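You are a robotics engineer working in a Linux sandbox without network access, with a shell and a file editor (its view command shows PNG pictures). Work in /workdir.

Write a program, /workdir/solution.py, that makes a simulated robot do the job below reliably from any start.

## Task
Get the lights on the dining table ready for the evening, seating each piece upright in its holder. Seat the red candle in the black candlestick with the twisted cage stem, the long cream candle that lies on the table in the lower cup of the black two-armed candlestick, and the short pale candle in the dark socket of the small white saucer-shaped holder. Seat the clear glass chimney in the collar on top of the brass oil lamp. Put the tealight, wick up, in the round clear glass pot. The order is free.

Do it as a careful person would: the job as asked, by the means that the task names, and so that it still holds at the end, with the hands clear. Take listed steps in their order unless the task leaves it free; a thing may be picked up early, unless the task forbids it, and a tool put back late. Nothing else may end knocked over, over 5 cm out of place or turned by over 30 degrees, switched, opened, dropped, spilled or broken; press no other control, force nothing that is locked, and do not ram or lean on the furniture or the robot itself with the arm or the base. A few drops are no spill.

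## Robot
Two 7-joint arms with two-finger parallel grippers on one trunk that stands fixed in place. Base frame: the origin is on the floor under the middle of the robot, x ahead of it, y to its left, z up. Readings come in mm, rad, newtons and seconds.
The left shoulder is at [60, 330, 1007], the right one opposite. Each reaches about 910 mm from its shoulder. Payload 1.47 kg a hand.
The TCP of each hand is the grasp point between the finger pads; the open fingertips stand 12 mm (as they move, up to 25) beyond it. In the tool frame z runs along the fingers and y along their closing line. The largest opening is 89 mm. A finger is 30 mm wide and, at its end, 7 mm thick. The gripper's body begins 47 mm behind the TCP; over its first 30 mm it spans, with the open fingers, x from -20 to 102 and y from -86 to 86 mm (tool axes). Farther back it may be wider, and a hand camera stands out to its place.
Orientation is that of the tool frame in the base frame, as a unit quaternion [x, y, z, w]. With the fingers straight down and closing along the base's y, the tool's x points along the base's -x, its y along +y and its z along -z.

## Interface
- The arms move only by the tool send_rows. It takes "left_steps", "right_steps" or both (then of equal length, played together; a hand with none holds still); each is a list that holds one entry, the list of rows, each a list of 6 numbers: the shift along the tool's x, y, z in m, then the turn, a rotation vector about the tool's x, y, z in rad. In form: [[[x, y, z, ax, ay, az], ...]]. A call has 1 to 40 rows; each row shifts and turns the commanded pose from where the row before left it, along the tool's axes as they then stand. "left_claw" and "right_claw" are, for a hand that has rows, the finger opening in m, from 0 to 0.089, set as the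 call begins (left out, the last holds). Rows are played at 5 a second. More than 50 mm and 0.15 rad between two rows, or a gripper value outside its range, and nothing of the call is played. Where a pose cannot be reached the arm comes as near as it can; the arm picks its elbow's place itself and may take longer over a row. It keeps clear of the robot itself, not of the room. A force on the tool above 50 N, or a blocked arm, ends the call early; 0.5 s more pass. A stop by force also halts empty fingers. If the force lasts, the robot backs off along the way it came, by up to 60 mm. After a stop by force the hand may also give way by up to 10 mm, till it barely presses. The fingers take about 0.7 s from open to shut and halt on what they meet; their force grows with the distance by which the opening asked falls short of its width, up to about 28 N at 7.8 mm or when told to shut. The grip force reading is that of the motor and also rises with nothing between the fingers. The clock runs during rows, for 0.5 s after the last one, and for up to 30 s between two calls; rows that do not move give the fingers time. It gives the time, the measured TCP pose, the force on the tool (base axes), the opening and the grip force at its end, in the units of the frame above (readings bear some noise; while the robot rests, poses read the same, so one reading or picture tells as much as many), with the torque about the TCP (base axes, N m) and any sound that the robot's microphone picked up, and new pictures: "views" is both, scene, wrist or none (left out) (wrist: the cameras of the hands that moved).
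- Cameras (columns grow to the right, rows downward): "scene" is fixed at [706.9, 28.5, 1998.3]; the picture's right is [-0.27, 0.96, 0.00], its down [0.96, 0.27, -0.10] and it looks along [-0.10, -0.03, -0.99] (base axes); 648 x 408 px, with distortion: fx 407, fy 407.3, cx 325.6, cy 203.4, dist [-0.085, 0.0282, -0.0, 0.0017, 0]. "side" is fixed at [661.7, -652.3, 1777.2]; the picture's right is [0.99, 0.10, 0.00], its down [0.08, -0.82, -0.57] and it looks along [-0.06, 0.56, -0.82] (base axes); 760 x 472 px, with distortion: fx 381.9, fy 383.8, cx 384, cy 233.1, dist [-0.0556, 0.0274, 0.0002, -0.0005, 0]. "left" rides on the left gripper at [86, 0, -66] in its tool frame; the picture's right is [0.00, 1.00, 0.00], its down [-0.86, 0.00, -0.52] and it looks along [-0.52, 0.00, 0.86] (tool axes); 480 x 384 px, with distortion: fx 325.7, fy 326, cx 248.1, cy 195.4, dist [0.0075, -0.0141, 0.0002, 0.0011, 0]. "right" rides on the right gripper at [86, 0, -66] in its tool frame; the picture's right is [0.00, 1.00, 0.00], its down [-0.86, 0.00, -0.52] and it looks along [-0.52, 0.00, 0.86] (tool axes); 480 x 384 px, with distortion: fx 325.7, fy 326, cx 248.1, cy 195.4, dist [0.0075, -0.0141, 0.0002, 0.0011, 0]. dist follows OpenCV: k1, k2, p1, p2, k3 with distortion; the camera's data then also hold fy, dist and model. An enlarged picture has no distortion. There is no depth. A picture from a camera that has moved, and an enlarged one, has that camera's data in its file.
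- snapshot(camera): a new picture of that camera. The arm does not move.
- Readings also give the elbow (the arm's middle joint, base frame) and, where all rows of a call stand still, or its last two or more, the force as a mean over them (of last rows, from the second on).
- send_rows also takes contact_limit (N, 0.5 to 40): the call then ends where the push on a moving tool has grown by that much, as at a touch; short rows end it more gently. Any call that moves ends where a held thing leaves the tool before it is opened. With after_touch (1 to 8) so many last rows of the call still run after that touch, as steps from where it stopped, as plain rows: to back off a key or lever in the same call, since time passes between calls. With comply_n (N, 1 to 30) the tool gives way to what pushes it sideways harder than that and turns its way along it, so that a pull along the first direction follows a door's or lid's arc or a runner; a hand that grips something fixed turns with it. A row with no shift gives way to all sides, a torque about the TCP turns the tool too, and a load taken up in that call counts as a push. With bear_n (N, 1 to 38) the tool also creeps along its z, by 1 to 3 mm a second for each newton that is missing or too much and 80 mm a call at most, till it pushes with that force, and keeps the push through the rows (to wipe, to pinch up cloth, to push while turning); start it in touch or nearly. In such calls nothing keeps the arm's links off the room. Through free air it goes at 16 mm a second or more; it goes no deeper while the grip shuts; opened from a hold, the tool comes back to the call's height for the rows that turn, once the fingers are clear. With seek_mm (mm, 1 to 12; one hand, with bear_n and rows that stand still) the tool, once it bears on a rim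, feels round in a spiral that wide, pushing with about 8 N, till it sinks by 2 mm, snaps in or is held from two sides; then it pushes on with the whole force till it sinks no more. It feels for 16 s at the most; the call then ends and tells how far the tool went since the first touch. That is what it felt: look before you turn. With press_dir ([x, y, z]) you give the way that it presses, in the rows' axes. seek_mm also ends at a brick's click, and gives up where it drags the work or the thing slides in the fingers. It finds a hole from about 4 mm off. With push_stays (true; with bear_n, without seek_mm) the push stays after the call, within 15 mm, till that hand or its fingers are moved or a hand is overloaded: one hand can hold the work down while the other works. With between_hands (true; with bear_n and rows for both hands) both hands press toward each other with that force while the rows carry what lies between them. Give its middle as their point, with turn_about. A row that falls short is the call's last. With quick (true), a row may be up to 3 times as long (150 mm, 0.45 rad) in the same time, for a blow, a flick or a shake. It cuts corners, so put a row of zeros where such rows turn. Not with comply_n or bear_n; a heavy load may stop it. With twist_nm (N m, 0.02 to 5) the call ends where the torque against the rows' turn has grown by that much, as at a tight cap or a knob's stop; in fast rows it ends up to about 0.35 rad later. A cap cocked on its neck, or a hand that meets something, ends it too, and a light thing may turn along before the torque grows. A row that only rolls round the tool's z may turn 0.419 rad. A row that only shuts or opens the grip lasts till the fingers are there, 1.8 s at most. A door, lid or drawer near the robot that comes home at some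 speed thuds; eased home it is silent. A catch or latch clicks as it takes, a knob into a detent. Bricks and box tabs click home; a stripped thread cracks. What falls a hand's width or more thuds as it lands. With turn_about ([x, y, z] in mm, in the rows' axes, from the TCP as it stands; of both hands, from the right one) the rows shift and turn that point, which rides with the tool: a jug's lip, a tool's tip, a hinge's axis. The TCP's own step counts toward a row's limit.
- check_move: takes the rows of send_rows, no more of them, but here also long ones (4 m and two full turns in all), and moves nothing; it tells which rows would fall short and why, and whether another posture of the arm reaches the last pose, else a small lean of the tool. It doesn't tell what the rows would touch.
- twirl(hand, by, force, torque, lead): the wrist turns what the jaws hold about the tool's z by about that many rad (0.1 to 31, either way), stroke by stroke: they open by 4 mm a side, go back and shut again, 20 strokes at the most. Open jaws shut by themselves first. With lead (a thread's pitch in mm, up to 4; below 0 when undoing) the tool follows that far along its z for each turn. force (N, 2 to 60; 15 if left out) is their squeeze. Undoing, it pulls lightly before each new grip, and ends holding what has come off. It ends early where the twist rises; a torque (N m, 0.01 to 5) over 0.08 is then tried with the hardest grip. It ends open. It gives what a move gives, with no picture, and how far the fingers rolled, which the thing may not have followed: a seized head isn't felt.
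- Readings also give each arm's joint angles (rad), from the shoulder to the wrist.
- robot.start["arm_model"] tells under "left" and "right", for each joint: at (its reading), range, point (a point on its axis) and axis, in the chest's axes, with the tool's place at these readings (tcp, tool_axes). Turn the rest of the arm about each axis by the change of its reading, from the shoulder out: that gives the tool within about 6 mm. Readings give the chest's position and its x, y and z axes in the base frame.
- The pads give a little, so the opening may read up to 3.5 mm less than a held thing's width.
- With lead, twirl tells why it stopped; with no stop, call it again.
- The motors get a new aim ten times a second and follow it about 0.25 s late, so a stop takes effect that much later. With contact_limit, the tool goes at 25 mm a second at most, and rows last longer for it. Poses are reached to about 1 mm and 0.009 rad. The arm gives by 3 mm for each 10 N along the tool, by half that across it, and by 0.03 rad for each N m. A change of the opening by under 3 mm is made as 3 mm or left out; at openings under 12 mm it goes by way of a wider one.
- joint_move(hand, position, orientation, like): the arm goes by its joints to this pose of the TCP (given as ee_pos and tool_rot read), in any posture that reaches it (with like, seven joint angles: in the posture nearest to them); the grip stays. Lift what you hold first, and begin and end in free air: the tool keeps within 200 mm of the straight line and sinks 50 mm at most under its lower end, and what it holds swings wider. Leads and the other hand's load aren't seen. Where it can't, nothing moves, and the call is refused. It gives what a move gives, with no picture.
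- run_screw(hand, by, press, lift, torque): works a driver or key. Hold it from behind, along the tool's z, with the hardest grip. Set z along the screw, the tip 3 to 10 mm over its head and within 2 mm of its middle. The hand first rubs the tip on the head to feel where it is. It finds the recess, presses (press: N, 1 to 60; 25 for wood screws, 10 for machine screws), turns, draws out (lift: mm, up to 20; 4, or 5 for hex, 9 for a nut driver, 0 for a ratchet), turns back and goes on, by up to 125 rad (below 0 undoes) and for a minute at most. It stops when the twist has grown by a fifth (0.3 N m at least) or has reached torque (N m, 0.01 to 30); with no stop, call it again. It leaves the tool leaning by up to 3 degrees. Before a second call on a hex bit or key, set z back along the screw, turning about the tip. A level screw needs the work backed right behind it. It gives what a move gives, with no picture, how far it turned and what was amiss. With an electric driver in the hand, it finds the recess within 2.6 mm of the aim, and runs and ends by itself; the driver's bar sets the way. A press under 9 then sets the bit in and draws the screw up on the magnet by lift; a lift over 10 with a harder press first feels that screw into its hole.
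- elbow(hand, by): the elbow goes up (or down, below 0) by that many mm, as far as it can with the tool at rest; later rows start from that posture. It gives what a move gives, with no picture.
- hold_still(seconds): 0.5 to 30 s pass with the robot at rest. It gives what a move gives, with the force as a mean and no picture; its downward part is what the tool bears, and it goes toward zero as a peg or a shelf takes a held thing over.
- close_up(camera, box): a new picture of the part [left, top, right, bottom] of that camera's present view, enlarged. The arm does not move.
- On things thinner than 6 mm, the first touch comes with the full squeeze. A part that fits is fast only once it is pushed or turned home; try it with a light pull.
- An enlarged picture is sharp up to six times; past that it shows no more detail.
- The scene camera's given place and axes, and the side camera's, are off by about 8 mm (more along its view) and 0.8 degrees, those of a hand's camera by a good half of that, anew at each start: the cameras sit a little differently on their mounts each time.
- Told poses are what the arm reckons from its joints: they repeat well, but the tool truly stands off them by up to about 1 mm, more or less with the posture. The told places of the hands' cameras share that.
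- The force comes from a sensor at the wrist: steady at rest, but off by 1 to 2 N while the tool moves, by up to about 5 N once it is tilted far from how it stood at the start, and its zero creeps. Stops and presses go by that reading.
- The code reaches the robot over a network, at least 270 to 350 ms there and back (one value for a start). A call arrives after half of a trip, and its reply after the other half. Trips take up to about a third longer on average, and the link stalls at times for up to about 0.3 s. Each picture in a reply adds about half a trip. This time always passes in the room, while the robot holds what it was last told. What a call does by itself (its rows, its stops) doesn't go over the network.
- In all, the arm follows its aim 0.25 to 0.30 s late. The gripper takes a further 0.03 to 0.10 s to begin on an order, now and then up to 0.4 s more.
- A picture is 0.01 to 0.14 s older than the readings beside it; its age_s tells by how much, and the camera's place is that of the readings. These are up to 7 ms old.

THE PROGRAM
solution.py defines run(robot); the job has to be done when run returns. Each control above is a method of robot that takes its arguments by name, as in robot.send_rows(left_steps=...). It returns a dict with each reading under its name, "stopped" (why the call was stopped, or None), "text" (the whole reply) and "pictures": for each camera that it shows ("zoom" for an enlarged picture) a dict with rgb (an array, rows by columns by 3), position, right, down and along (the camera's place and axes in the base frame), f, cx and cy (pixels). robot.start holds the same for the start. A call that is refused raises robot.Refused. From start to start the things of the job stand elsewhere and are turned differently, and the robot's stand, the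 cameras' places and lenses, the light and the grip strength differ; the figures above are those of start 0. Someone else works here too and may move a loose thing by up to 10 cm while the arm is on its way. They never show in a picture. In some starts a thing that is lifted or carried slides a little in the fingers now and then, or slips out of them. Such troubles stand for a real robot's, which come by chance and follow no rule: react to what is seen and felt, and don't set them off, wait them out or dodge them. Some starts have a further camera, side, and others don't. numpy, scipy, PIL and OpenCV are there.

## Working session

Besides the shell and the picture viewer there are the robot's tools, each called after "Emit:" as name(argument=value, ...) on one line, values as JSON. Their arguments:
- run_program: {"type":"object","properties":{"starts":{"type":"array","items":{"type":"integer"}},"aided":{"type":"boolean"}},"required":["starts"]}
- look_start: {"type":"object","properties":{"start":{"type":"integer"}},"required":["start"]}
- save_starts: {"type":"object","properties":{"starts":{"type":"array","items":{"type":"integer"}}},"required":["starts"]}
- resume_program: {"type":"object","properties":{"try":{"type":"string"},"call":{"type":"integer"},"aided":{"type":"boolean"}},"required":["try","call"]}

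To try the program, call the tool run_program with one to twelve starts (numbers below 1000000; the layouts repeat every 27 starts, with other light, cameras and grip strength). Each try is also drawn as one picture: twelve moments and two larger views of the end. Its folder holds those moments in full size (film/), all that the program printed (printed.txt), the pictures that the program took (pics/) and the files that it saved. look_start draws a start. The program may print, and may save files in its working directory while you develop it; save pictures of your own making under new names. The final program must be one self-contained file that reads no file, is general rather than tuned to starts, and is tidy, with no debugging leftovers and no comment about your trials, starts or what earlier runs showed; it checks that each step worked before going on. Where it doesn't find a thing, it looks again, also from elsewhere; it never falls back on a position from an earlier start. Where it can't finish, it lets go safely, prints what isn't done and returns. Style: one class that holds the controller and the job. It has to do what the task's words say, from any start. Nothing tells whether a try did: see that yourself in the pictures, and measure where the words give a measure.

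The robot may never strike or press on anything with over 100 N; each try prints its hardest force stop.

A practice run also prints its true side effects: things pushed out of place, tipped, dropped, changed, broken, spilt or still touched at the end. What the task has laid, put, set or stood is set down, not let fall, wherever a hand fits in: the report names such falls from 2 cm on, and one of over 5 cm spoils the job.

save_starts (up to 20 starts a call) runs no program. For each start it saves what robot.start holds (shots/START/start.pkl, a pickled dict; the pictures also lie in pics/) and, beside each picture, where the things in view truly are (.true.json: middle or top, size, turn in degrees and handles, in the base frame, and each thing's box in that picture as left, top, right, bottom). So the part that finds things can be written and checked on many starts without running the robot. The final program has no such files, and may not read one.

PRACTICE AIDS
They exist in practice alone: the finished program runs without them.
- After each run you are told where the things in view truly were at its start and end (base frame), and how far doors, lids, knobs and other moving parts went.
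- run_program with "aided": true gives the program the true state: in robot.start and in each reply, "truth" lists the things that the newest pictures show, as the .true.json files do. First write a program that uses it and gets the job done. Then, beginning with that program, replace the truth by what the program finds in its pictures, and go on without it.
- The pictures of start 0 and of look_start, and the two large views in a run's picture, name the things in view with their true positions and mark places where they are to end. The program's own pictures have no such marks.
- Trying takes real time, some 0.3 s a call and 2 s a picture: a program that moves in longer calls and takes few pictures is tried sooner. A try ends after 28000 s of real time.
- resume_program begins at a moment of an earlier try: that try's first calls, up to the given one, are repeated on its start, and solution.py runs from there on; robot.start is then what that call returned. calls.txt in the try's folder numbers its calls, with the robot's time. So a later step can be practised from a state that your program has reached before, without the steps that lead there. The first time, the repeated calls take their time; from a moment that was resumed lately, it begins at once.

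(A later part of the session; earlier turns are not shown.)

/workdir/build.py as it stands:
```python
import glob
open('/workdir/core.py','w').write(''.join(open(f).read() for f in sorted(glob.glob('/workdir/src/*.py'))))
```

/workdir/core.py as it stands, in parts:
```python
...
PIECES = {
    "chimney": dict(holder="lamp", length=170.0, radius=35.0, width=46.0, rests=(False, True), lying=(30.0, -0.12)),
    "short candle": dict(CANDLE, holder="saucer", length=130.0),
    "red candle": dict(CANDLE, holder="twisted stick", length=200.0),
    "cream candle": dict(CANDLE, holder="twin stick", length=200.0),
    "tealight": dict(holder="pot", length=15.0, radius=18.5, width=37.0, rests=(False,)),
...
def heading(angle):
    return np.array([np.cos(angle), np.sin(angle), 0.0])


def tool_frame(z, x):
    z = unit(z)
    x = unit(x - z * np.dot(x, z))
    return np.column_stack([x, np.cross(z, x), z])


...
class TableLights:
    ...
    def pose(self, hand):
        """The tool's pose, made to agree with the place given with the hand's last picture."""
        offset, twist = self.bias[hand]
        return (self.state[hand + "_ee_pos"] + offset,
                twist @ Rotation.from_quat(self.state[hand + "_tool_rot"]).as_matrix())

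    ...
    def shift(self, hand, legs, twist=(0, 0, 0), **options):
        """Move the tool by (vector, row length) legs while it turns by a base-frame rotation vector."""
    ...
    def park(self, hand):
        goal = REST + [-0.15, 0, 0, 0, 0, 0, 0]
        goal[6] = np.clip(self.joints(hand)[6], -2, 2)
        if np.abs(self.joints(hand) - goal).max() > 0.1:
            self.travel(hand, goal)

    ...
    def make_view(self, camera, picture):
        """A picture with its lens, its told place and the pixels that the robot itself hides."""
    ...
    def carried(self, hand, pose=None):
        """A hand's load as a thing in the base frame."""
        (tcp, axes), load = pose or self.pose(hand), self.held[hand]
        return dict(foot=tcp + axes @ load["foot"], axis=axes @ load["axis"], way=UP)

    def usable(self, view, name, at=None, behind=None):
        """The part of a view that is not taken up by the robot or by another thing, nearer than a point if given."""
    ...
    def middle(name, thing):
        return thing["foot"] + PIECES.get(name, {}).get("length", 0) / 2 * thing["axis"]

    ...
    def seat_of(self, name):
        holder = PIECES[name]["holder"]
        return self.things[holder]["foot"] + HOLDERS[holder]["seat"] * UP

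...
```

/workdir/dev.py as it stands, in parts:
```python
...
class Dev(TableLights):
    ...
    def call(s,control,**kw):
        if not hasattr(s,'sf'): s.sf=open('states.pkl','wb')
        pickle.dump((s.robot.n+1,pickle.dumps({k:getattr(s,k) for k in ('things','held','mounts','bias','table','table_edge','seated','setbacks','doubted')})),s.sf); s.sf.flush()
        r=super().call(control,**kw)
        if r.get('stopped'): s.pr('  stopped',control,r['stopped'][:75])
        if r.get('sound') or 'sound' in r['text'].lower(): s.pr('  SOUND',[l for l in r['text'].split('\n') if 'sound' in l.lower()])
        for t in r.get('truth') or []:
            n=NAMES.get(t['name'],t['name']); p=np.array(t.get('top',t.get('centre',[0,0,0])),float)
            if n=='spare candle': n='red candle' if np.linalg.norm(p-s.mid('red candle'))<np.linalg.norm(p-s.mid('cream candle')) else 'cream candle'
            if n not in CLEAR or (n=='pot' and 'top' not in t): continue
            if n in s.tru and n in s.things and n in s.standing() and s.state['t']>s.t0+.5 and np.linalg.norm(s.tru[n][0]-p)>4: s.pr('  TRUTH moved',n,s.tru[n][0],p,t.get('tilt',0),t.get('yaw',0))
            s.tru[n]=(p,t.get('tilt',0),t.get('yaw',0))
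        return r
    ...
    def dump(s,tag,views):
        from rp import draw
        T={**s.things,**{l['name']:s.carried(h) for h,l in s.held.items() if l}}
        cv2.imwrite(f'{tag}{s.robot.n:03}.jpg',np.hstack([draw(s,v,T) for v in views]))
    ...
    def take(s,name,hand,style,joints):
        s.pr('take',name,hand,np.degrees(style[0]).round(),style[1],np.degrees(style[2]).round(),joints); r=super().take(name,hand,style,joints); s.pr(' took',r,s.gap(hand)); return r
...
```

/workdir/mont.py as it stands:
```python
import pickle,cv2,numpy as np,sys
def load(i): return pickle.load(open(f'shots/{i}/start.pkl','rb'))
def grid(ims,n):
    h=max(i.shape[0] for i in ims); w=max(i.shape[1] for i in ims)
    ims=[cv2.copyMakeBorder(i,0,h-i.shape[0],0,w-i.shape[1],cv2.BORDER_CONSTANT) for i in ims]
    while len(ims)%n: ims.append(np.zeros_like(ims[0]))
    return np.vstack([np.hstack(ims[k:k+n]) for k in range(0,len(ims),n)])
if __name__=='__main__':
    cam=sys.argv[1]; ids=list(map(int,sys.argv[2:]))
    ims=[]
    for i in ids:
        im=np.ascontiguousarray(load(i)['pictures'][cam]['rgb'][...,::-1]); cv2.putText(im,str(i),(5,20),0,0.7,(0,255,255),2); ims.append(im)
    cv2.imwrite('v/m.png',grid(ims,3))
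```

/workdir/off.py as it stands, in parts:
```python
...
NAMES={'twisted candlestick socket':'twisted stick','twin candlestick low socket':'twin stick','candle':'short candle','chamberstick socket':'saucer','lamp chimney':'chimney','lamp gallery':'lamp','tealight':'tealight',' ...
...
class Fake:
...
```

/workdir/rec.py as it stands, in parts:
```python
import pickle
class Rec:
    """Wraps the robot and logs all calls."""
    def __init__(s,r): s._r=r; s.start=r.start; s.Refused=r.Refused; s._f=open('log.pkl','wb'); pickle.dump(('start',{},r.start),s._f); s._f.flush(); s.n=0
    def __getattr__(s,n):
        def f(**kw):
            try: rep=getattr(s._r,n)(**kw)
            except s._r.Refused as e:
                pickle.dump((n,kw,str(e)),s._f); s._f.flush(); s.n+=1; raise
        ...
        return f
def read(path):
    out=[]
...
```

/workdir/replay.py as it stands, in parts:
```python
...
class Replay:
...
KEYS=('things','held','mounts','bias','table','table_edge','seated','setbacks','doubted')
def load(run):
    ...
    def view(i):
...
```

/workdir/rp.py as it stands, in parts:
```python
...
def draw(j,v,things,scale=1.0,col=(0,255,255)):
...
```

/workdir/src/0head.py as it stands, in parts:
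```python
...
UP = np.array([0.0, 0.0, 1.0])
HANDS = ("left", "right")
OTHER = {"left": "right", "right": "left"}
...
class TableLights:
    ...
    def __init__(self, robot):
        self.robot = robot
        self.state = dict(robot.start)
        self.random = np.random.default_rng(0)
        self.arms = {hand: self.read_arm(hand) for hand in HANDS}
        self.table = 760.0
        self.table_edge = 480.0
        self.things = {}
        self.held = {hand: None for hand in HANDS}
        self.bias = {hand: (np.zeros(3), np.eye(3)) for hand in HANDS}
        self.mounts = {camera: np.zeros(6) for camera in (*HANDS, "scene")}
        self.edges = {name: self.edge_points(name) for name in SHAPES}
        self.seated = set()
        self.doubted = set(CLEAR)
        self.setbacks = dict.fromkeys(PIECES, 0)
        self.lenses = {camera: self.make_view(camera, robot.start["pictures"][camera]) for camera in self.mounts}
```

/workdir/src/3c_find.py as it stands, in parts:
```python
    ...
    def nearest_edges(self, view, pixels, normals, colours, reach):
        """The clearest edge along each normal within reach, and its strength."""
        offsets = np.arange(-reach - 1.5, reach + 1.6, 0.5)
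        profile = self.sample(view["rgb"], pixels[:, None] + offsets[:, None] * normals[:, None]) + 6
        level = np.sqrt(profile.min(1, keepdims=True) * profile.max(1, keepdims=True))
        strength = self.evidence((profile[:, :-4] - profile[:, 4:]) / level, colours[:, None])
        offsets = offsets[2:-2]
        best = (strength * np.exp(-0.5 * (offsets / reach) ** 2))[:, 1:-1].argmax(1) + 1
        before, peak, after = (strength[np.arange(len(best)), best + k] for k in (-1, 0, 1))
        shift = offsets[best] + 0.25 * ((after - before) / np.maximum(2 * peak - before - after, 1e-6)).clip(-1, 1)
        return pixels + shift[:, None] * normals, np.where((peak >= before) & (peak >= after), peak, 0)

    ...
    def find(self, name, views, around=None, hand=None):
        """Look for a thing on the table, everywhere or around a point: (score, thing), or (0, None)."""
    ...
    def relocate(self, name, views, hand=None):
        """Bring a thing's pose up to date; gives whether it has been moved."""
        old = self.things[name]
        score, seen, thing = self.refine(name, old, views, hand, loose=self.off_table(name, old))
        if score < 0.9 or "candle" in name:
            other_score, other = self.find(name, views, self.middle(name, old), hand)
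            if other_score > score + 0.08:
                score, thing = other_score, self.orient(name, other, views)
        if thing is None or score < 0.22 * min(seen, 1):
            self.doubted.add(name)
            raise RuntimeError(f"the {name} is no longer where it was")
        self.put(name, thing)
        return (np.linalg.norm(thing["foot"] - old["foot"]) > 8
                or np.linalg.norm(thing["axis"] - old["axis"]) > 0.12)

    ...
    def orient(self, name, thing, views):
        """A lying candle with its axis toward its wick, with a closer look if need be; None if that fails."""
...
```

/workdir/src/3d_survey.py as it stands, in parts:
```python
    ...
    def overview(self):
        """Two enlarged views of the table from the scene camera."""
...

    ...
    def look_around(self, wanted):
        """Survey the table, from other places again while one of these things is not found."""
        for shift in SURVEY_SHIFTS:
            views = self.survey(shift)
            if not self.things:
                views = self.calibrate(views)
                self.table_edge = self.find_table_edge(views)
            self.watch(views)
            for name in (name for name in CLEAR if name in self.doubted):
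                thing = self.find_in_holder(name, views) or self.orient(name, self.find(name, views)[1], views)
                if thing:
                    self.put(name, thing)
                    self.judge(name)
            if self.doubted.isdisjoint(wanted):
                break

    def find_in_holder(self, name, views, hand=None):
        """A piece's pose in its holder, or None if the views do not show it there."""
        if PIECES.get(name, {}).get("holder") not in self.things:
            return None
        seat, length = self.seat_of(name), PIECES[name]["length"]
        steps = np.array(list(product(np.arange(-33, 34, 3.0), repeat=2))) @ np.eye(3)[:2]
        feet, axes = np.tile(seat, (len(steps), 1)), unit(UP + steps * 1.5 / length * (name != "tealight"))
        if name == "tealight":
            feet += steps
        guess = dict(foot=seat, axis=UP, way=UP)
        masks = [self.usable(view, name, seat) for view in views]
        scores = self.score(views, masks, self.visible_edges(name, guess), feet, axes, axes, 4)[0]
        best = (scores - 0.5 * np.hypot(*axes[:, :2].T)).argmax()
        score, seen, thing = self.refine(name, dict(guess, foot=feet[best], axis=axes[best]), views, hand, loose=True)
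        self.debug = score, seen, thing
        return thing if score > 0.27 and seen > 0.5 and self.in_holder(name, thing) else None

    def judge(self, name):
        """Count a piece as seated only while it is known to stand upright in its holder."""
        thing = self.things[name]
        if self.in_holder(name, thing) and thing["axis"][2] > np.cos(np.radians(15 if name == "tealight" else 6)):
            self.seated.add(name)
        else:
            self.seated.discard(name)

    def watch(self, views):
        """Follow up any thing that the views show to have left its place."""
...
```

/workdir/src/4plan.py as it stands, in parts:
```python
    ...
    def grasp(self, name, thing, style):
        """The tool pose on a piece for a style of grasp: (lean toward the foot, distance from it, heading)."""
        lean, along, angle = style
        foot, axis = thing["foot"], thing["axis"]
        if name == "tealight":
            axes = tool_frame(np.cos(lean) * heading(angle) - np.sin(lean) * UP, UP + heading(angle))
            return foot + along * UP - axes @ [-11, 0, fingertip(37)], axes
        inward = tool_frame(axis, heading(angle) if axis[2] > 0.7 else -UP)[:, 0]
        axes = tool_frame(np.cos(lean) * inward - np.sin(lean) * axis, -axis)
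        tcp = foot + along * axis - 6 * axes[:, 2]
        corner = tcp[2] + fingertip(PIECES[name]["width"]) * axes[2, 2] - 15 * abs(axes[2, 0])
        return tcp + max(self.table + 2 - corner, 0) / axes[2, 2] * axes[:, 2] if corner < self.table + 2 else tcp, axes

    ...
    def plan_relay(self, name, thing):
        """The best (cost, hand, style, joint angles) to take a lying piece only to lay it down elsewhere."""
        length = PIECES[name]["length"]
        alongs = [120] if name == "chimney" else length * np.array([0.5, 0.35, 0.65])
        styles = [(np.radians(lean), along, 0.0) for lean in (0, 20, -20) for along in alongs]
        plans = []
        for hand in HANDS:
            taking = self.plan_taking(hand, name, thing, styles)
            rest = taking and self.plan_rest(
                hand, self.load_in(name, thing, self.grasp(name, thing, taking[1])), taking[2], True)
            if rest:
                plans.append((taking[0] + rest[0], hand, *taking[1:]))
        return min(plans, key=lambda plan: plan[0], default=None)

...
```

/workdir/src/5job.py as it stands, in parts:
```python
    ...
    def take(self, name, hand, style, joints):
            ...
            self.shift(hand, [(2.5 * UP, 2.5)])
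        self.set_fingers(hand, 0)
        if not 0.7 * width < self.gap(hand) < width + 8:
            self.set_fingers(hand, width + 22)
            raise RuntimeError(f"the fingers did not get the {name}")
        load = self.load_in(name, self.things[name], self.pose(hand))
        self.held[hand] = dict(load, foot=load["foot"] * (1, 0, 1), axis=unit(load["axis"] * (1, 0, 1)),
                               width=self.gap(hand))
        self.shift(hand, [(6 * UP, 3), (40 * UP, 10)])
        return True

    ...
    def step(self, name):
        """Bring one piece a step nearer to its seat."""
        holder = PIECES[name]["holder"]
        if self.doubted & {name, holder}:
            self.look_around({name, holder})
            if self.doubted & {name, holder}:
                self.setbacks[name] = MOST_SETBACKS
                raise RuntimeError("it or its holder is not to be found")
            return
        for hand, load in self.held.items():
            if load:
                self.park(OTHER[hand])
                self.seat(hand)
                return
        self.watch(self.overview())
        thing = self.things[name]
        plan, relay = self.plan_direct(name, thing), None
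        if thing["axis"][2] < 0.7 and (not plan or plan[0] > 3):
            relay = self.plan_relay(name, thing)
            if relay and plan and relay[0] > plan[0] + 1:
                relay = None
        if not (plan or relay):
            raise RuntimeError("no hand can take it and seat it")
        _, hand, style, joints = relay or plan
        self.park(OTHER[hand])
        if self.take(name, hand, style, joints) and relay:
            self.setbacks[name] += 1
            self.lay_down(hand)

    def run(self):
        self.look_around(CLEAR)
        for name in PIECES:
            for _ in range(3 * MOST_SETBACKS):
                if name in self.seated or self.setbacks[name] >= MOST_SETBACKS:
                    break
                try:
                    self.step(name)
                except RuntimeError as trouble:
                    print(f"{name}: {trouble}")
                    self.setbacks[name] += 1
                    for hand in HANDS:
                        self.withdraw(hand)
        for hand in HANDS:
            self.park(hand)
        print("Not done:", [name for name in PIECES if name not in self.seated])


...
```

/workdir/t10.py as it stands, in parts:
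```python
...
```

View /workdir/v/m.png

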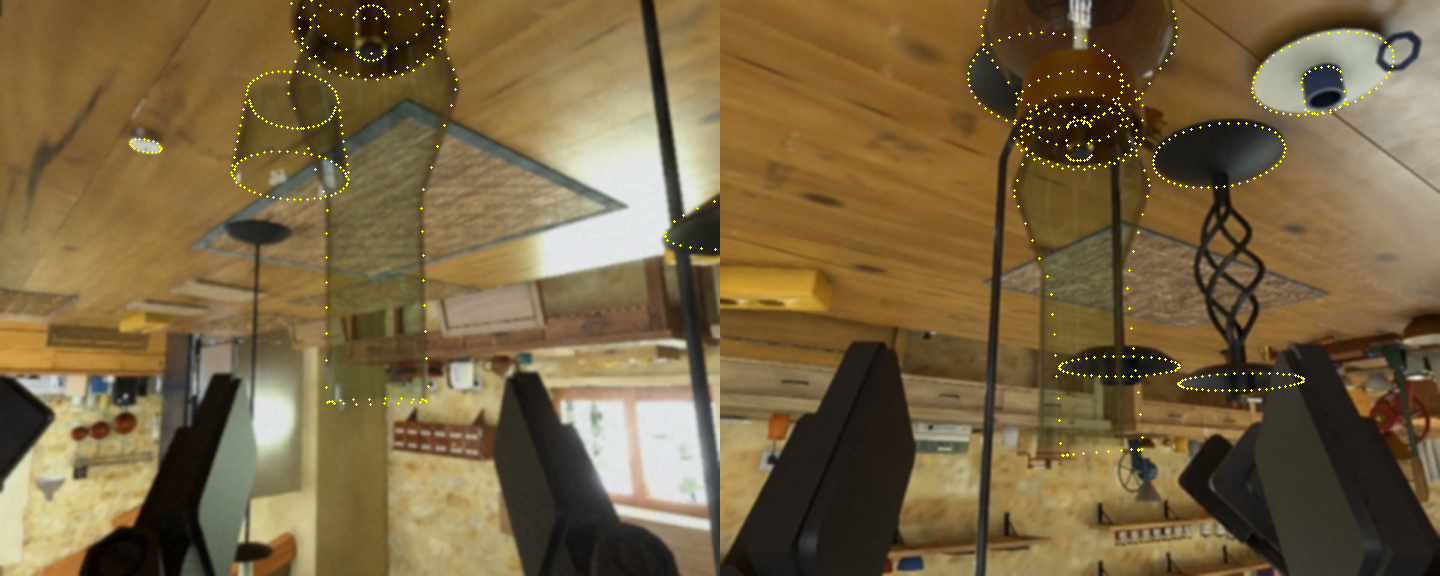

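```bash
cd /workdir && python3 - <<'E'
def sub(f,a,b):
    s=open(f).read(); assert s.count(a)>=1,(f,a); open(f,'w').write(s.replace(a,b)) 
sub('src/3c_find.py','''        best = (strength * np.exp(-0.5 * (offsets / reach) ** 2))[:, 1:-1].argmax(1) + 1
''','''        peaks = (strength[:, 1:-1] >= strength[:, :-2]) & (strength[:, 1:-1] >= strength[:, 2:])
        best = (peaks * (np.tanh(strength / 2) * np.exp(-0.5 * (offsets / reach) ** 2))[:, 1:-1]).argmax(1) + 1
''')
sub('src/3d_survey.py','(scores - 0.5 * np.hypot(*axes[:, :2].T))','(scores - np.minimum(2 * np.hypot(*axes[:, :2].T), 0.15))')
sub('src/3d_survey.py','else 6))','else 8))')
sub('src/3d_survey.py','score > 0.27 and','score > 0.3 and')
sub('src/3d_survey.py','''                thing = self.find_in_holder(name, views) or self.orient(name, self.find(name, views)[1], views)
''','''                thing = self.orient(name, self.find(name, views)[1], views)
                if not thing and name in self.handled:
                    thing = self.find_in_holder(name, views)
''')
sub('src/0head.py','''        self.seated = set()
''','''        self.handled = set()
        self.seated = set()
''')
sub('src/5job.py','''        self.shift(hand, [(6 * UP, 3), (40 * UP, 10)])
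''','''        self.handled.add(name)
        self.shift(hand, [(6 * UP, 3), (40 * UP, 10)])
''')
sub('src/5job.py','''        self.watch(self.overview())
        thing = self.things[name]
''','''        for hand in HANDS:
            self.park(hand)
        self.watch(self.overview())
        thing = self.things[name]
''')
sub('src/5job.py','''        self.park(OTHER[hand])
        if self.take(''','''        if self.take(''')
sub('dev.py',"'doubted')","'doubted','handled')")
E
python3 build.py; python3 t10.py | tail -2; grep -B6 -A8 '!! cream' runs/014_start2/dev.txt | cut -c1-170; grep -B3 -A1 '!! cream' runs/014_start3/dev.txt | cut -c1-170; grep "cream" runs/014_start[23]/dev.txt | grep "direct\|take" | cut -c1-140
```

```text
   chimney True 0.69 1.9 [-0.1   1.52  0.54] [-0. -0.]
   short candle True 0.88 1.9 [-0.72  1.85 -2.01] [ 0. -0.]
[170 327s] lay down right
[172 334s]   stopped send_rows stopped in row 17 (right hand): the force on the tool changed by as much as
[177 340s] direct cream candle None
[177 340s] relay (np.float64(9.03), 'right')
[177 340s] take cream candle right -20.0 70.0 0.0 [0.21 0.71 0.01 1.59 0.46 0.82 1.47]
[183 346s]  relocate cream candle False [0.77 2.2 ] (array([ 0.5, -0.2, -0.2]), 90)
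[185 352s] !! cream candle the cream candle is no longer where it was
[214 402s] looked 758.8 516.0 missing set()
[216 402s] direct cream candle None
[216 402s] relay (np.float64(2.85), 'right')
[216 402s] take cream candle right -20.0 70.0 0.0 [0.2  0.71 0.01 1.59 0.46 0.82 1.47]
[221 418s]  relocate cream candle False [0.78 2.28] (array([ 0.5, -0.6, -0.2]), 90)
[223 424s]  relocate cream candle False [0.21 1.  ] (array([ 0.3, -0.1, -0.2]), 90)
[227 434s]  took True 22.0
[227 434s] lay down right
[243 428s] relay (np.float64(9.01), 'right')
[243 428s] take cream candle right -20.0 70.0 0.0 [0.25 0.77 0.03 1.49 0.43 0.83 1.56]
[248 432s]  relocate cream candle False [0.71 1.94] (array([-0.5,  1.7, -0.5]), 90)
[250 438s] !! cream candle the cream candle is no longer where it was
[279 485s] looked 758.5 566.0 missing set()
runs/014_start2/dev.txt:[177 340s] direct cream candle None
runs/014_start2/dev.txt:[177 340s] take cream candle right -20.0 70.0 0.0 [0.21 0.71 0.01 1.59 0.46 0.82 1.47]
runs/014_start2/dev.txt:[216 402s] direct cream candle None
runs/014_start2/dev.txt:[216 402s] take cream candle right -20.0 70.0 0.0 [0.2  0.71 0.01 1.59 0.46 0.82 1.47]
runs/014_start2/dev.txt:[234 446s] direct cream candle (np.float64(3.24), 'right')
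runs/014_start2/dev.txt:[234 446s] take cream candle right 20.0 75 0.0 [ 0.51  0.77 -0.05  1.45 -0.31  1.1   2.2 ]
runs/014_start3/dev.txt:[224 395s] direct cream candle None
runs/014_start3/dev.txt:[224 395s] take cream candle right -20.0 70.0 0.0 [0.25 0.93 0.03 1.22 0.39 0.94 1.61]
runs/014_start3/dev.txt:[243 428s] direct cream candle None
runs/014_start3/dev.txt:[243 428s] take cream candle right -20.0 70.0 0.0 [0.25 0.77 0.03 1.49 0.43 0.83 1.56]
runs/014_start3/dev.txt:[281 485s] direct cream candle (np.float64(1.57), 'left')
runs/014_start3/dev.txt:[281 485s] take cream candle left 28.0 75 0.0 [ 0.4   1.01  0.14  1.14  0.44  0.83 -1.39]
```

```bash
cd /workdir && python3 - <<'E'
def sub(f,a,b):
    s=open(f).read(); assert s.count(a)>=1,(f,a); open(f,'w').write(s.replace(a,b)) 
sub('src/4plan.py','''        """The tool pose on a piece for a style of grasp: (lean toward the foot, distance from it, heading)."""
''','''        """The tool pose on a piece for a style of grasp: (lean toward the foot, distance from it, heading).

        On a lying piece the heading is 0 for the camera on the foot's side, or half a turn for the other side.
        """
''')
sub('src/4plan.py','''        inward = tool_frame(axis, heading(angle) if axis[2] > 0.7 else -UP)[:, 0]
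        axes = tool_frame(np.cos(lean) * inward - np.sin(lean) * axis, -axis)
''','''        inward, camera_side = (heading(angle), -axis) if axis[2] > 0.7 else (-UP, -np.cos(angle) * axis)
        axes = tool_frame(np.cos(lean) * tool_frame(axis, inward)[:, 0] - np.sin(lean) * axis, camera_side)
''')
sub('src/4plan.py','''        styles = [(np.radians(lean), along, 0.0) for lean in (0, 20, -20) for along in alongs]
''','''        styles = [(np.radians(lean), along, np.pi * (lean < 0)) for lean in (5, 20, -5, -20) for along in alongs]
''')
sub('src/3c_find.py','''        if thing is None or score < 0.22 * min(seen, 1):
''','''        if thing is None or score < 0.22 * min(seen, 1):
            if all(view["camera"] != "scene" for view in views):
                return self.relocate(name, views + self.overview(), hand)
''')
E
python3 build.py
```

```text
(no output)
```

Emit:
run_program(starts=[0,1,2,3], aided=true)

```text
start 0: the program ran to its end; ended at 400 s after 217 calls; force stops 0; side effects: none; picture: runs/015_start0/film.png
truly, at the start (base frame, mm): spare candle middle [580.0, -20.0, 770.0], turned 180.0 degrees; twisted candlestick socket top [860.0, 300.0, 995.0], turned 180.0 degrees; spare candle middle [660.0, -100.0, 770.0], turned 180.0 degrees; twin candlestick low socket top [834.0, 118.0, 1006.0], turned 180.0 degrees; candle middle [590.0, 345.0, 770.0], turned 180.0 degrees; chamberstick socket top [710.0, 240.0, 772.0], turned 120.0 degrees; lamp chimney middle [647.0, 130.0, 845.0], turned -56.0 degrees; lamp gallery top [740.0, 0.0, 900.0], turned 180.0 degrees; tealight middle [764.0, -450.0, 767.0], turned 3.0 degrees; glass pot top [862.0, -274.0, 768.0], turned 130.0 degrees
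truly, at the end (base frame, mm): spare candle middle [859.0, 299.0, 1095.0], turned 96.0 degrees; twisted candlestick socket top [860.0, 300.0, 995.0], turned 180.0 degrees; spare candle middle [833.0, 117.0, 1106.0], turned 76.0 degrees; twin candlestick low socket top [834.0, 118.0, 1006.0], turned 180.0 degrees; candle middle [710.0, 239.0, 837.0], turned 34.0 degrees; chamberstick socket top [710.0, 240.0, 772.0], turned 120.0 degrees; lamp chimney middle [740.0, -1.0, 985.0], turned -20.0 degrees; lamp gallery top [740.0, 0.0, 900.0], turned 180.0 degrees; tealight middle [870.0, -272.0, 775.0], turned 15.0 degrees; glass pot top [861.0, -273.0, 768.0], turned 130.0 degrees
truly, parts that move: lamp wick wheel turns from 0 (shut) to 90 (open) degrees: 0 at the start, 0 to 0 on the way, 0 at the end
Not done: []

start 1: the program ran to its end; ended at 764 s after 400 calls; force stops 0; side effects: taper is still touched; picture: runs/015_start1/film.png
truly, at the start (base frame, mm): spare candle middle [580.0, 30.0, 770.0], turned 180.0 degrees; twisted candlestick socket top [860.0, 350.0, 995.0], turned 180.0 degrees; spare candle middle [660.0, -50.0, 770.0], turned 180.0 degrees; twin candlestick low socket top [834.0, 168.0, 1006.0], turned 180.0 degrees; candle middle [590.0, 395.0, 770.0], turned 180.0 degrees; chamberstick socket top [710.0, 290.0, 772.0], turned 120.0 degrees; lamp chimney middle [586.0, 191.0, 845.0], turned 98.0 degrees; lamp gallery top [740.0, 50.0, 900.0], turned 180.0 degrees; tealight middle [574.0, -297.0, 767.0], turned 124.0 degrees; glass pot top [871.0, -251.0, 768.0], turned 97.0 degrees
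truly, at the end (base frame, mm): spare candle middle [580.0, 30.0, 770.0], turned 180.0 degrees; twisted candlestick socket top [860.0, 350.0, 995.0], turned 180.0 degrees; spare candle middle [660.0, -50.0, 770.0], turned 180.0 degrees; twin candlestick low socket top [834.0, 168.0, 1006.0], turned 180.0 degrees; candle middle [355.0, 381.0, 1389.0], turned -14.0 degrees; chamberstick socket top [710.0, 290.0, 772.0], turned 120.0 degrees; lamp chimney middle [740.0, 49.0, 985.0], turned 126.0 degrees; lamp gallery top [740.0, 50.0, 900.0], turned 180.0 degrees; tealight middle [574.0, -297.0, 767.0], turned 124.0 degrees; glass pot top [871.0, -251.0, 768.0], turned 97.0 degrees
truly, parts that move: lamp wick wheel turns from 0 (shut) to 90 (open) degrees: 0 at the start, 0 to 0 on the way, 0 at the end
short candle: the short candle is not seen in its holder
short candle: the short candle and its holder cannot be seen together
short candle: the short candle and its holder cannot be seen together
short candle: the short candle and its holder cannot be seen together
red candle: the short candle and its holder cannot be seen together
red candle: the short candle and its holder cannot be seen together
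red candle: the short candle and its holder cannot be seen together
red candle: the short candle and its holder cannot be seen together
red candle: the short candle and its holder cannot be seen together
red candle: the short candle and its holder cannot be seen together
cream candle: the short candle and its holder cannot be seen together
cream candle: the short candle and its holder cannot be seen together
cream candle: the short candle and its holder cannot be seen together
cream candle: the short candle and its holder cannot be seen together
cream candle: the short candle and its holder cannot be seen together
cream candle: the short candle and its holder cannot be seen together
tealight: the short candle and its holder cannot be seen together
tealight: the short candle and its holder cannot be seen together
tealight: the short candle and its holder cannot be seen together
tealight: the short candle and its holder cannot be seen together
tealight: the short candle and its holder cannot be seen together
tealight: the short candle and its holder cannot be seen together
Not done: ['short candle', 'red candle', 'cream candle', 'tealight']

start 2: the program ran to its end; ended at 424 s after 224 calls; force stops 0; side effects: none; picture: runs/015_start2/film.png
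truly, at the start (base frame, mm): spare candle middle [580.0, -20.0, 770.0], turned 180.0 degrees; twisted candlestick socket top [860.0, 300.0, 995.0], turned 180.0 degrees; spare candle middle [660.0, -100.0, 770.0], turned 180.0 degrees; twin candlestick low socket top [834.0, 118.0, 1006.0], turned 180.0 degrees; candle middle [590.0, 345.0, 770.0], turned 180.0 degrees; chamberstick socket top [710.0, 240.0, 772.0], turned 120.0 degrees; lamp chimney middle [693.0, 115.0, 845.0], turned -134.0 degrees; lamp gallery top [740.0, 0.0, 900.0], turned 180.0 degrees; tealight middle [599.0, -286.0, 767.0], turned 178.0 degrees; glass pot top [801.0, -354.0, 768.0], turned 9.0 degrees
truly, at the end (base frame, mm): spare candle middle [860.0, 300.0, 1095.0], turned 91.0 degrees; twisted candlestick socket top [860.0, 300.0, 995.0], turned 180.0 degrees; spare candle middle [834.0, 117.0, 1106.0], turned 89.0 degrees; twin candlestick low socket top [834.0, 118.0, 1006.0], turned 180.0 degrees; candle middle [710.0, 240.0, 837.0], turned 41.0 degrees; chamberstick socket top [710.0, 240.0, 772.0], turned 120.0 degrees; lamp chimney middle [740.0, -1.0, 985.0], turned -103.0 degrees; lamp gallery top [740.0, 0.0, 900.0], turned 180.0 degrees; tealight middle [811.0, -355.0, 775.0], turned 171.0 degrees; glass pot top [801.0, -354.0, 768.0], turned 9.0 degrees
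truly, parts that move: lamp wick wheel turns from 0 (shut) to 90 (open) degrees: 0 at the start, 0 to 0 on the way, 0 at the end
Not done: []

start 3: the program ran to its end; ended at 150 s after 86 calls; force stops 0; side effects: lamp chimney is still touched; picture: runs/015_start3/film.png
truly, at the start (base frame, mm): spare candle middle [630.0, 30.0, 770.0], turned 180.0 degrees; twisted candlestick socket top [910.0, 350.0, 995.0], turned 180.0 degrees; spare candle middle [710.0, -50.0, 770.0], turned 180.0 degrees; twin candlestick low socket top [884.0, 167.0, 1006.0], turned 180.0 degrees; candle middle [640.0, 395.0, 770.0], turned 180.0 degrees; chamberstick socket top [760.0, 290.0, 772.0], turned 120.0 degrees; lamp chimney middle [722.0, 174.0, 845.0], turned 99.0 degrees; lamp gallery top [790.0, 50.0, 900.0], turned 180.0 degrees; tealight middle [857.0, -319.0, 767.0], turned -141.0 degrees; glass pot top [860.0, -210.0, 768.0], turned 179.0 degrees
truly, at the end (base frame, mm): spare candle middle [630.0, 30.0, 770.0], turned 180.0 degrees; twisted candlestick socket top [910.0, 350.0, 995.0], turned 180.0 degrees; spare candle middle [710.0, -50.0, 770.0], turned 180.0 degrees; twin candlestick low socket top [884.0, 167.0, 1006.0], turned 180.0 degrees; candle middle [640.0, 395.0, 770.0], turned 180.0 degrees; chamberstick socket top [760.0, 290.0, 772.0], turned 120.0 degrees; lamp chimney middle [353.0, 400.0, 1396.0], turned 92.0 degrees; lamp gallery top [790.0, 50.0, 900.0], turned 180.0 degrees; tealight middle [857.0, -319.0, 767.0], turned -141.0 degrees; glass pot top [860.0, -210.0, 768.0], turned 179.0 degrees
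truly, parts that move: lamp wick wheel turns from 0 (shut) to 90 (open) degrees: 0 at the start, 0 to 0 on the way, 0 at the end
chimney: the left hand met something: stopped in row 4 (left hand): the force on the tool changed by as much as was asked; the commanded pose now lies on the row's line, as far along as the tool got
chimney: joint_move was refused: it found no way there; nothing moved
chimney: joint_move was refused: it found no way there; nothing moved
chimney: joint_move was refused: it found no way there; nothing moved
short candle: joint_move was refused: it found no way there; nothing moved
short candle: joint_move was refused: it found no way there; nothing moved
short candle: joint_move was refused: it found no way there; nothing moved
short candle: joint_move was refused: it found no way there; nothing moved
short candle: joint_move was refused: it found no way there; nothing moved
short candle: joint_move was refused: it found no way there; nothing moved
red candle: joint_move was refused: it found no way there; nothing moved
red candle: joint_move was refused: it found no way there; nothing moved
red candle: joint_move was refused: it found no way there; nothing moved
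red candle: joint_move was refused: it found no way there; nothing moved
red candle: joint_move was refused: it found no way there; nothing moved
red candle: joint_move was refused: it found no way there; nothing moved
cream candle: joint_move was refused: it found no way there; nothing moved
cream candle: joint_move was refused: it found no way there; nothing moved
cream candle: joint_move was refused: it found no way there; nothing moved
cream candle: joint_move was refused: it found no way there; nothing moved
cream candle: joint_move was refused: it found no way there; nothing moved
cream candle: joint_move was refused: it found no way there; nothing moved
tealight: joint_move was refused: it found no way there; nothing moved
tealight: joint_move was refused: it found no way there; nothing moved
tealight: joint_move was refused: it found no way there; nothing moved
tealight: joint_move was refused: it found no way there; nothing moved
tealight: joint_move was refused: it found no way there; nothing moved
tealight: joint_move was refused: it found no way there; nothing moved
Not done: ['chimney', 'short candle', 'red candle', 'cream candle', 'tealight']
```

```bash
cd /workdir; sed -n '/direct short/,$p' runs/015_start1/dev.txt | head -32 | cut -c1-230; echo; head -16 runs/015_start3/dev.txt | cut -c1-200
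```

```text
[66 140s] direct short candle None
[66 140s] relay (np.float64(3.45), 'left')
[66 140s] take short candle left -5.0 65.0 180.0 [ 0.11  0.47 -0.22  1.98  0.02  0.69  1.48]
[71 147s]  relocate short candle False [1.   1.85] (array([-0.4, -2.1,  0.6]), 90)
[73 152s]  relocate short candle False [1. 1.] (array([-0.4, -1.9,  0.6]), 90)
[77 161s]  took True 22.0
[77 161s] lay down left
[81 173s]   stopped send_rows stopped in row 16 (left hand): the force on the tool changed by as much as 
[87 180s] direct short candle (np.float64(1.85), 'left')
[87 180s] take short candle left 28.0 75 0.0 [-0.01  0.49  0.13  1.96 -0.73  0.9   2.2 ]
[92 189s]  relocate short candle False [1.   1.78] (array([-0.6,  0.9,  0.6]), 90)
[94 194s]  relocate short candle False [1. 1.] (array([-0.6,  1. ,  0.6]), 90)
[98 203s]  took True 22.0
[103 209s]  relocate saucer False [0.91 2.11] (array([ 1.6,  1.2, -0.4]), 0)
[107 221s]  measure True [ 9.    9.   -0.09] [-0.1   0.75 -0.01 -0.   -0.    0.01 -0.41  1.06 -0.4  -0.01] [0.42 0.98] 0.36 | off [13.64 12.53 44.12] err (array([ 8.4,  9.1, -9. ]), 0) (array([ 1.2,  2.3, -0.8]), 0)
[110 223s]  measure True [12.    6.   -0.12] [-1.72  4.29  0.02 -0.01  0.    0.01  0.72  0.04  0.53 -0.01] [0.46 0.85] 0.47 | off [14.4  13.93 33.45] err (array([ 18.8,  17.9, -20.1]), 6) (array([ 1.9,  2.3, -0.2]), 0)
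[113 226s]  measure True [15.    6.   -0.09] [-2.14  2.86 -0.01  0.01  0.   -0.02  0.25 -0.26 -0.32 -0.02] [0.39 0.89] 0.49 | off [14.54 15.64 31.25] err (array([ 27.2,  26.9, -35.6]), 11) (array([ 2.1,  2. , -0.6]), 0)
[116 229s]  measure True [ 6.    3.   -0.09] [ 1.6   2.17  0.   -0.03 -0.    0.07 -0.37 -0.38  0.06 -0.03] [0.39 0.9 ] 0.47 | off [14.02 11.86 36.64] err (array([ 33.4,  31.9, -46.1]), 17) (array([ 1.8,  1.7, -0.5]), 0)
[119 241s]  lower -7.4 [-0.4, 0.3, 0.1]
[121 243s]   TRUTH moved short candle [682. 264. 880.] [713. 411. 771.] 90 125.0
[122 247s]   TRUTH moved short candle [713. 411. 771.] [703. 425. 770.] 90 125.0
[124 247s]  in_holder short candle False 0.2 1.5 [-0.24  4.01 -1.82] [ 0.06 -0.2 ] (array([703., 425., 770.]), 90, 125.0)
[124 247s] !! short candle the short candle is not seen in its holder
[154 299s] looked 759.6 516.0 missing set()
[156 299s] direct short candle None
[156 299s] relay (np.float64(3.89), 'left')
[156 299s] take short candle left -5.0 84.5 180.0 [-0.13  0.82 -0.03  1.39 -0.02  0.86  0.47]
[161 313s]  relocate short candle False [1.   1.41] (array([-1. , -1. ,  0.6]), 90)
[163 318s]  relocate short candle False [1. 1.] (array([-1.2, -1.1,  0.6]), 90)
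[167 327s]  took True 22.0
[167 327s] lay down left
[170 337s]   stopped send_rows stopped in row 17 (left hand): the force on the tool changed by as much as 

[30 48s] looked 758.6 566.0 missing set()
[32 48s] direct chimney (np.float64(1.09), 'left')
[32 48s] take chimney left 42.0 120 -60.0 [0.04 0.57 0.05 1.7  1.17 0.7  1.29]
[37 85s]  relocate chimney False [0.86 2.06] (array([ 1.8, -0.2, -1.4]), 0)
[39 91s]  relocate chimney False [0.54 0.84] (array([ 1.8, -0.2, -1.4]), 0)
[43 101s]  took True 45.2
[48 105s]  relocate lamp False [0.66 2.35] (array([ 1.5,  1. , -1.4]), 0)
[52 114s]  measure True [-21.    0.   -0.3] [ 0.46  0.13  0.03  0.    0.   -0.01 -0.97 -0.11  0.29  0.01] [0.47 0.56] 0.49 | off [ 20.34 -22.12  65.17] err (array([ 5.9, -3.4, 20. ]), 0) (array([ 0.5,
[55 117s]  measure True [-30.   -6.   -0.3] [-2.89 -0.81 -0.01  0.    0.    0.    1.35  0.07  0.29  0.02] [0.37 0.6 ] 0.4 | off [ 10.49 -11.36  81.41] err (array([ 1.1,  1.5, 49.1]), 15) (array([ 1.9,
[56 120s]   stopped send_rows stopped in row 4 (left hand): the force on the tool changed by as much as w
[56 120s] !! chimney the left hand met something: stopped in row 4 (left hand): the force on the tool changed by as much as was asked; the commanded pose now lies on the row's line, as far along as th
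[57 123s] lay down left
[58 123s] !! chimney joint_move was refused: it found no way there; nothing moved
[58 123s] lay down left
[60 127s] !! chimney joint_move was refused: it found no way there; nothing moved
[60 127s] lay down left
```

```bash
cd /workdir && cat > t12.py <<'E'
from replay import *
from rp import *
ims=[]
for r,i in (('015_start1',107),('015_start3',52)):
    L,at,view=load(r)
    for k in (i-1,i):
        j=at(i+1); v=view(k); T={**j.things,**{l['name']:j.carried(h) for h,l in at(i+1).held.items() if l}}
        j2=at(i); j2.held=j.held; T={**j.things,**{l['name']:j2.carried(h) for h,l in j2.held.items() if l}}
        ims.append(draw(j,v,T,1.4))
cv2.imwrite('v/m.png',grid(ims,2))
E
python3 t12.py
```

```text
(no output)
```

View /workdir/v/m.png

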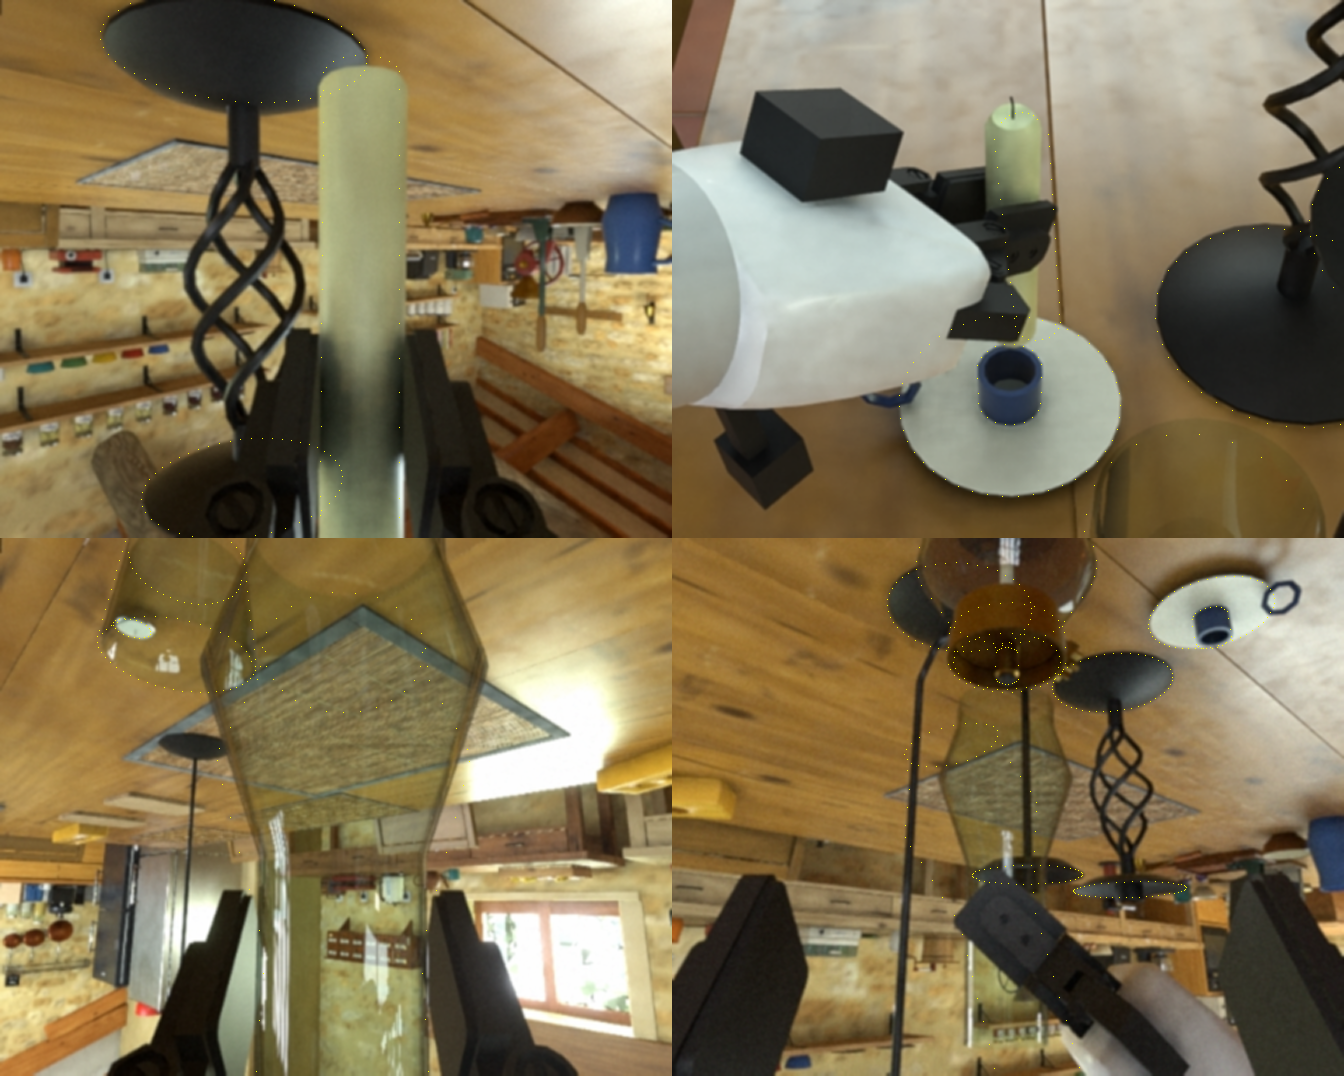

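```bash
cd /workdir && cat > mset.py <<'E'
"""collect first-measure moments into a data set"""
from replay import *
from rp import *
import re
out=pickle.load(open('mset.pkl','rb')) if os.path.exists('mset.pkl') else {}
for d in sorted(sum((glob.glob('runs/'+a) for a in sys.argv[1:]),[])):
    r=d[5:]; f=d+'/dev.txt' if os.path.exists(d+'/dev.txt') else d+'/printed.txt'
    lines=open(f).read().split('\n'); L,at,view=load(r); prev=''
    seen=set()
    for l in lines:
        if ' measure ' in l and ' measure ' not in prev:
            i=int(l[1:].split()[0]); j=at(i); h=[h for h in HANDS if j.held[h]][0]; n=j.held[h]['name']
            if n not in seen and L[i-1][0]=='snapshot':
                seen.add(n)
                out[r,i]=dict(start={k:v for k,v in L[0][2].items()},state={k:v for k,v in j.state.items() if k!='pictures'},keys={k:getattr(j,k) for k in KEYS if hasattr(j,k)},pics=[(L[k][1]['camera'],list(L[k][2]['pictures'].values())[0]) for k in (i-1,i)],truth=L[i-1][2].get('truth',[])+L[i][2].get('truth',[]),hand=h,name=n)
        prev=l
pickle.dump(out,open('mset.pkl','wb')); print([(k,v['name']) for k,v in out.items()])
E
python3 mset.py 013_start0 '014*' '015*'
cat > mlib.py <<'E'
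from replay import *
from rp import *
from off import NAMES
def cases(cls=TableLights):
    for k,c in pickle.load(open('mset.pkl','rb')).items():
        j=cls(Fake(c['start'])); j.state.update(c['state'])
        for a,b in c['keys'].items(): setattr(j,a,b)
        V=[j.make_view(*p) for p in c['pics']]
        mid=j.middle(c['name'],j.carried(c['hand'])); T=[t for t in c['truth'] if 'centre' in t and 'tilt' in t]
        t=min(T,key=lambda t:np.linalg.norm(t['centre']-mid))
        s=min([t for t in c['truth'] if 'top' in t],key=lambda t:np.linalg.norm(t['top']-j.seat_of(c['name'])))
        yield k,j,V,c['hand'],c['name'],t,s
E
cat > t13.py <<'E'
from mlib import *
ims=[]
for k,j,V,h,n,t,s in cases():
    if n!=sys.argv[1]: continue
    for v in V:
        T={n:j.carried(h)}; im=draw(j,v,T,1.0); m=j.usable(v,n,j.pose(h)[0],PIECES[n]['holder']); im[m<.5]=im[m<.5]//2+np.array([60,0,0],np.uint8)
        if v['axes'][2,1]>0: im=np.ascontiguousarray(im[::-1,::-1])
        cv2.putText(im,k[0]+' '+str(k[1]),(5,20),0,0.6,(0,255,0),2); ims.append(im)
    print(k,j.middle(n,j.carried(h))-t['centre'],t['tilt'])
cv2.imwrite('v/m.png',grid(ims,4))
E
python3 t13.py chimney
```

```text
[(('013_start0', 52), 'chimney'), (('013_start0', 87), 'short candle'), (('013_start0', 204), 'red candle'), (('014_start0', 60), 'chimney'), (('014_start0', 94), 'short candle'), (('014_start1', 63), 'short candle'), (('014_start2', 53), 'short candle'), (('014_start2', 255), 'cream candle'), (('014_start3', 92), 'short candle'), (('014_start3', 303), 'cream candle'), (('015_start0', 52), 'chimney'), (('015_start0', 87), 'short candle'), (('015_start0', 122), 'red candle'), (('015_start0', 176), 'cream candle'), (('015_start1', 52), 'chimney'), (('015_start1', 107), 'short candle'), (('015_start2',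 52), 'chimney'), (('015_start2', 94), 'short candle'), (('015_start2', 129), 'red candle'), (('015_start2', 183), 'cream candle'), (('015_start3', 52), 'chimney')]
('013_start0', 52) [ 1.8  -0.7  -2.52] 0
('014_start0', 60) [ 1.72 -0.87 -1.89] 1
('015_start0', 52) [ 2.27 -1.86 -1.35] 1
('015_start1', 52) [ 0.07 -1.69  0.01] 1
('015_start2', 52) [ 1.07 -3.69 -0.75] 1
('015_start3', 52) [ 2.26  0.36 -1.25] 0
```

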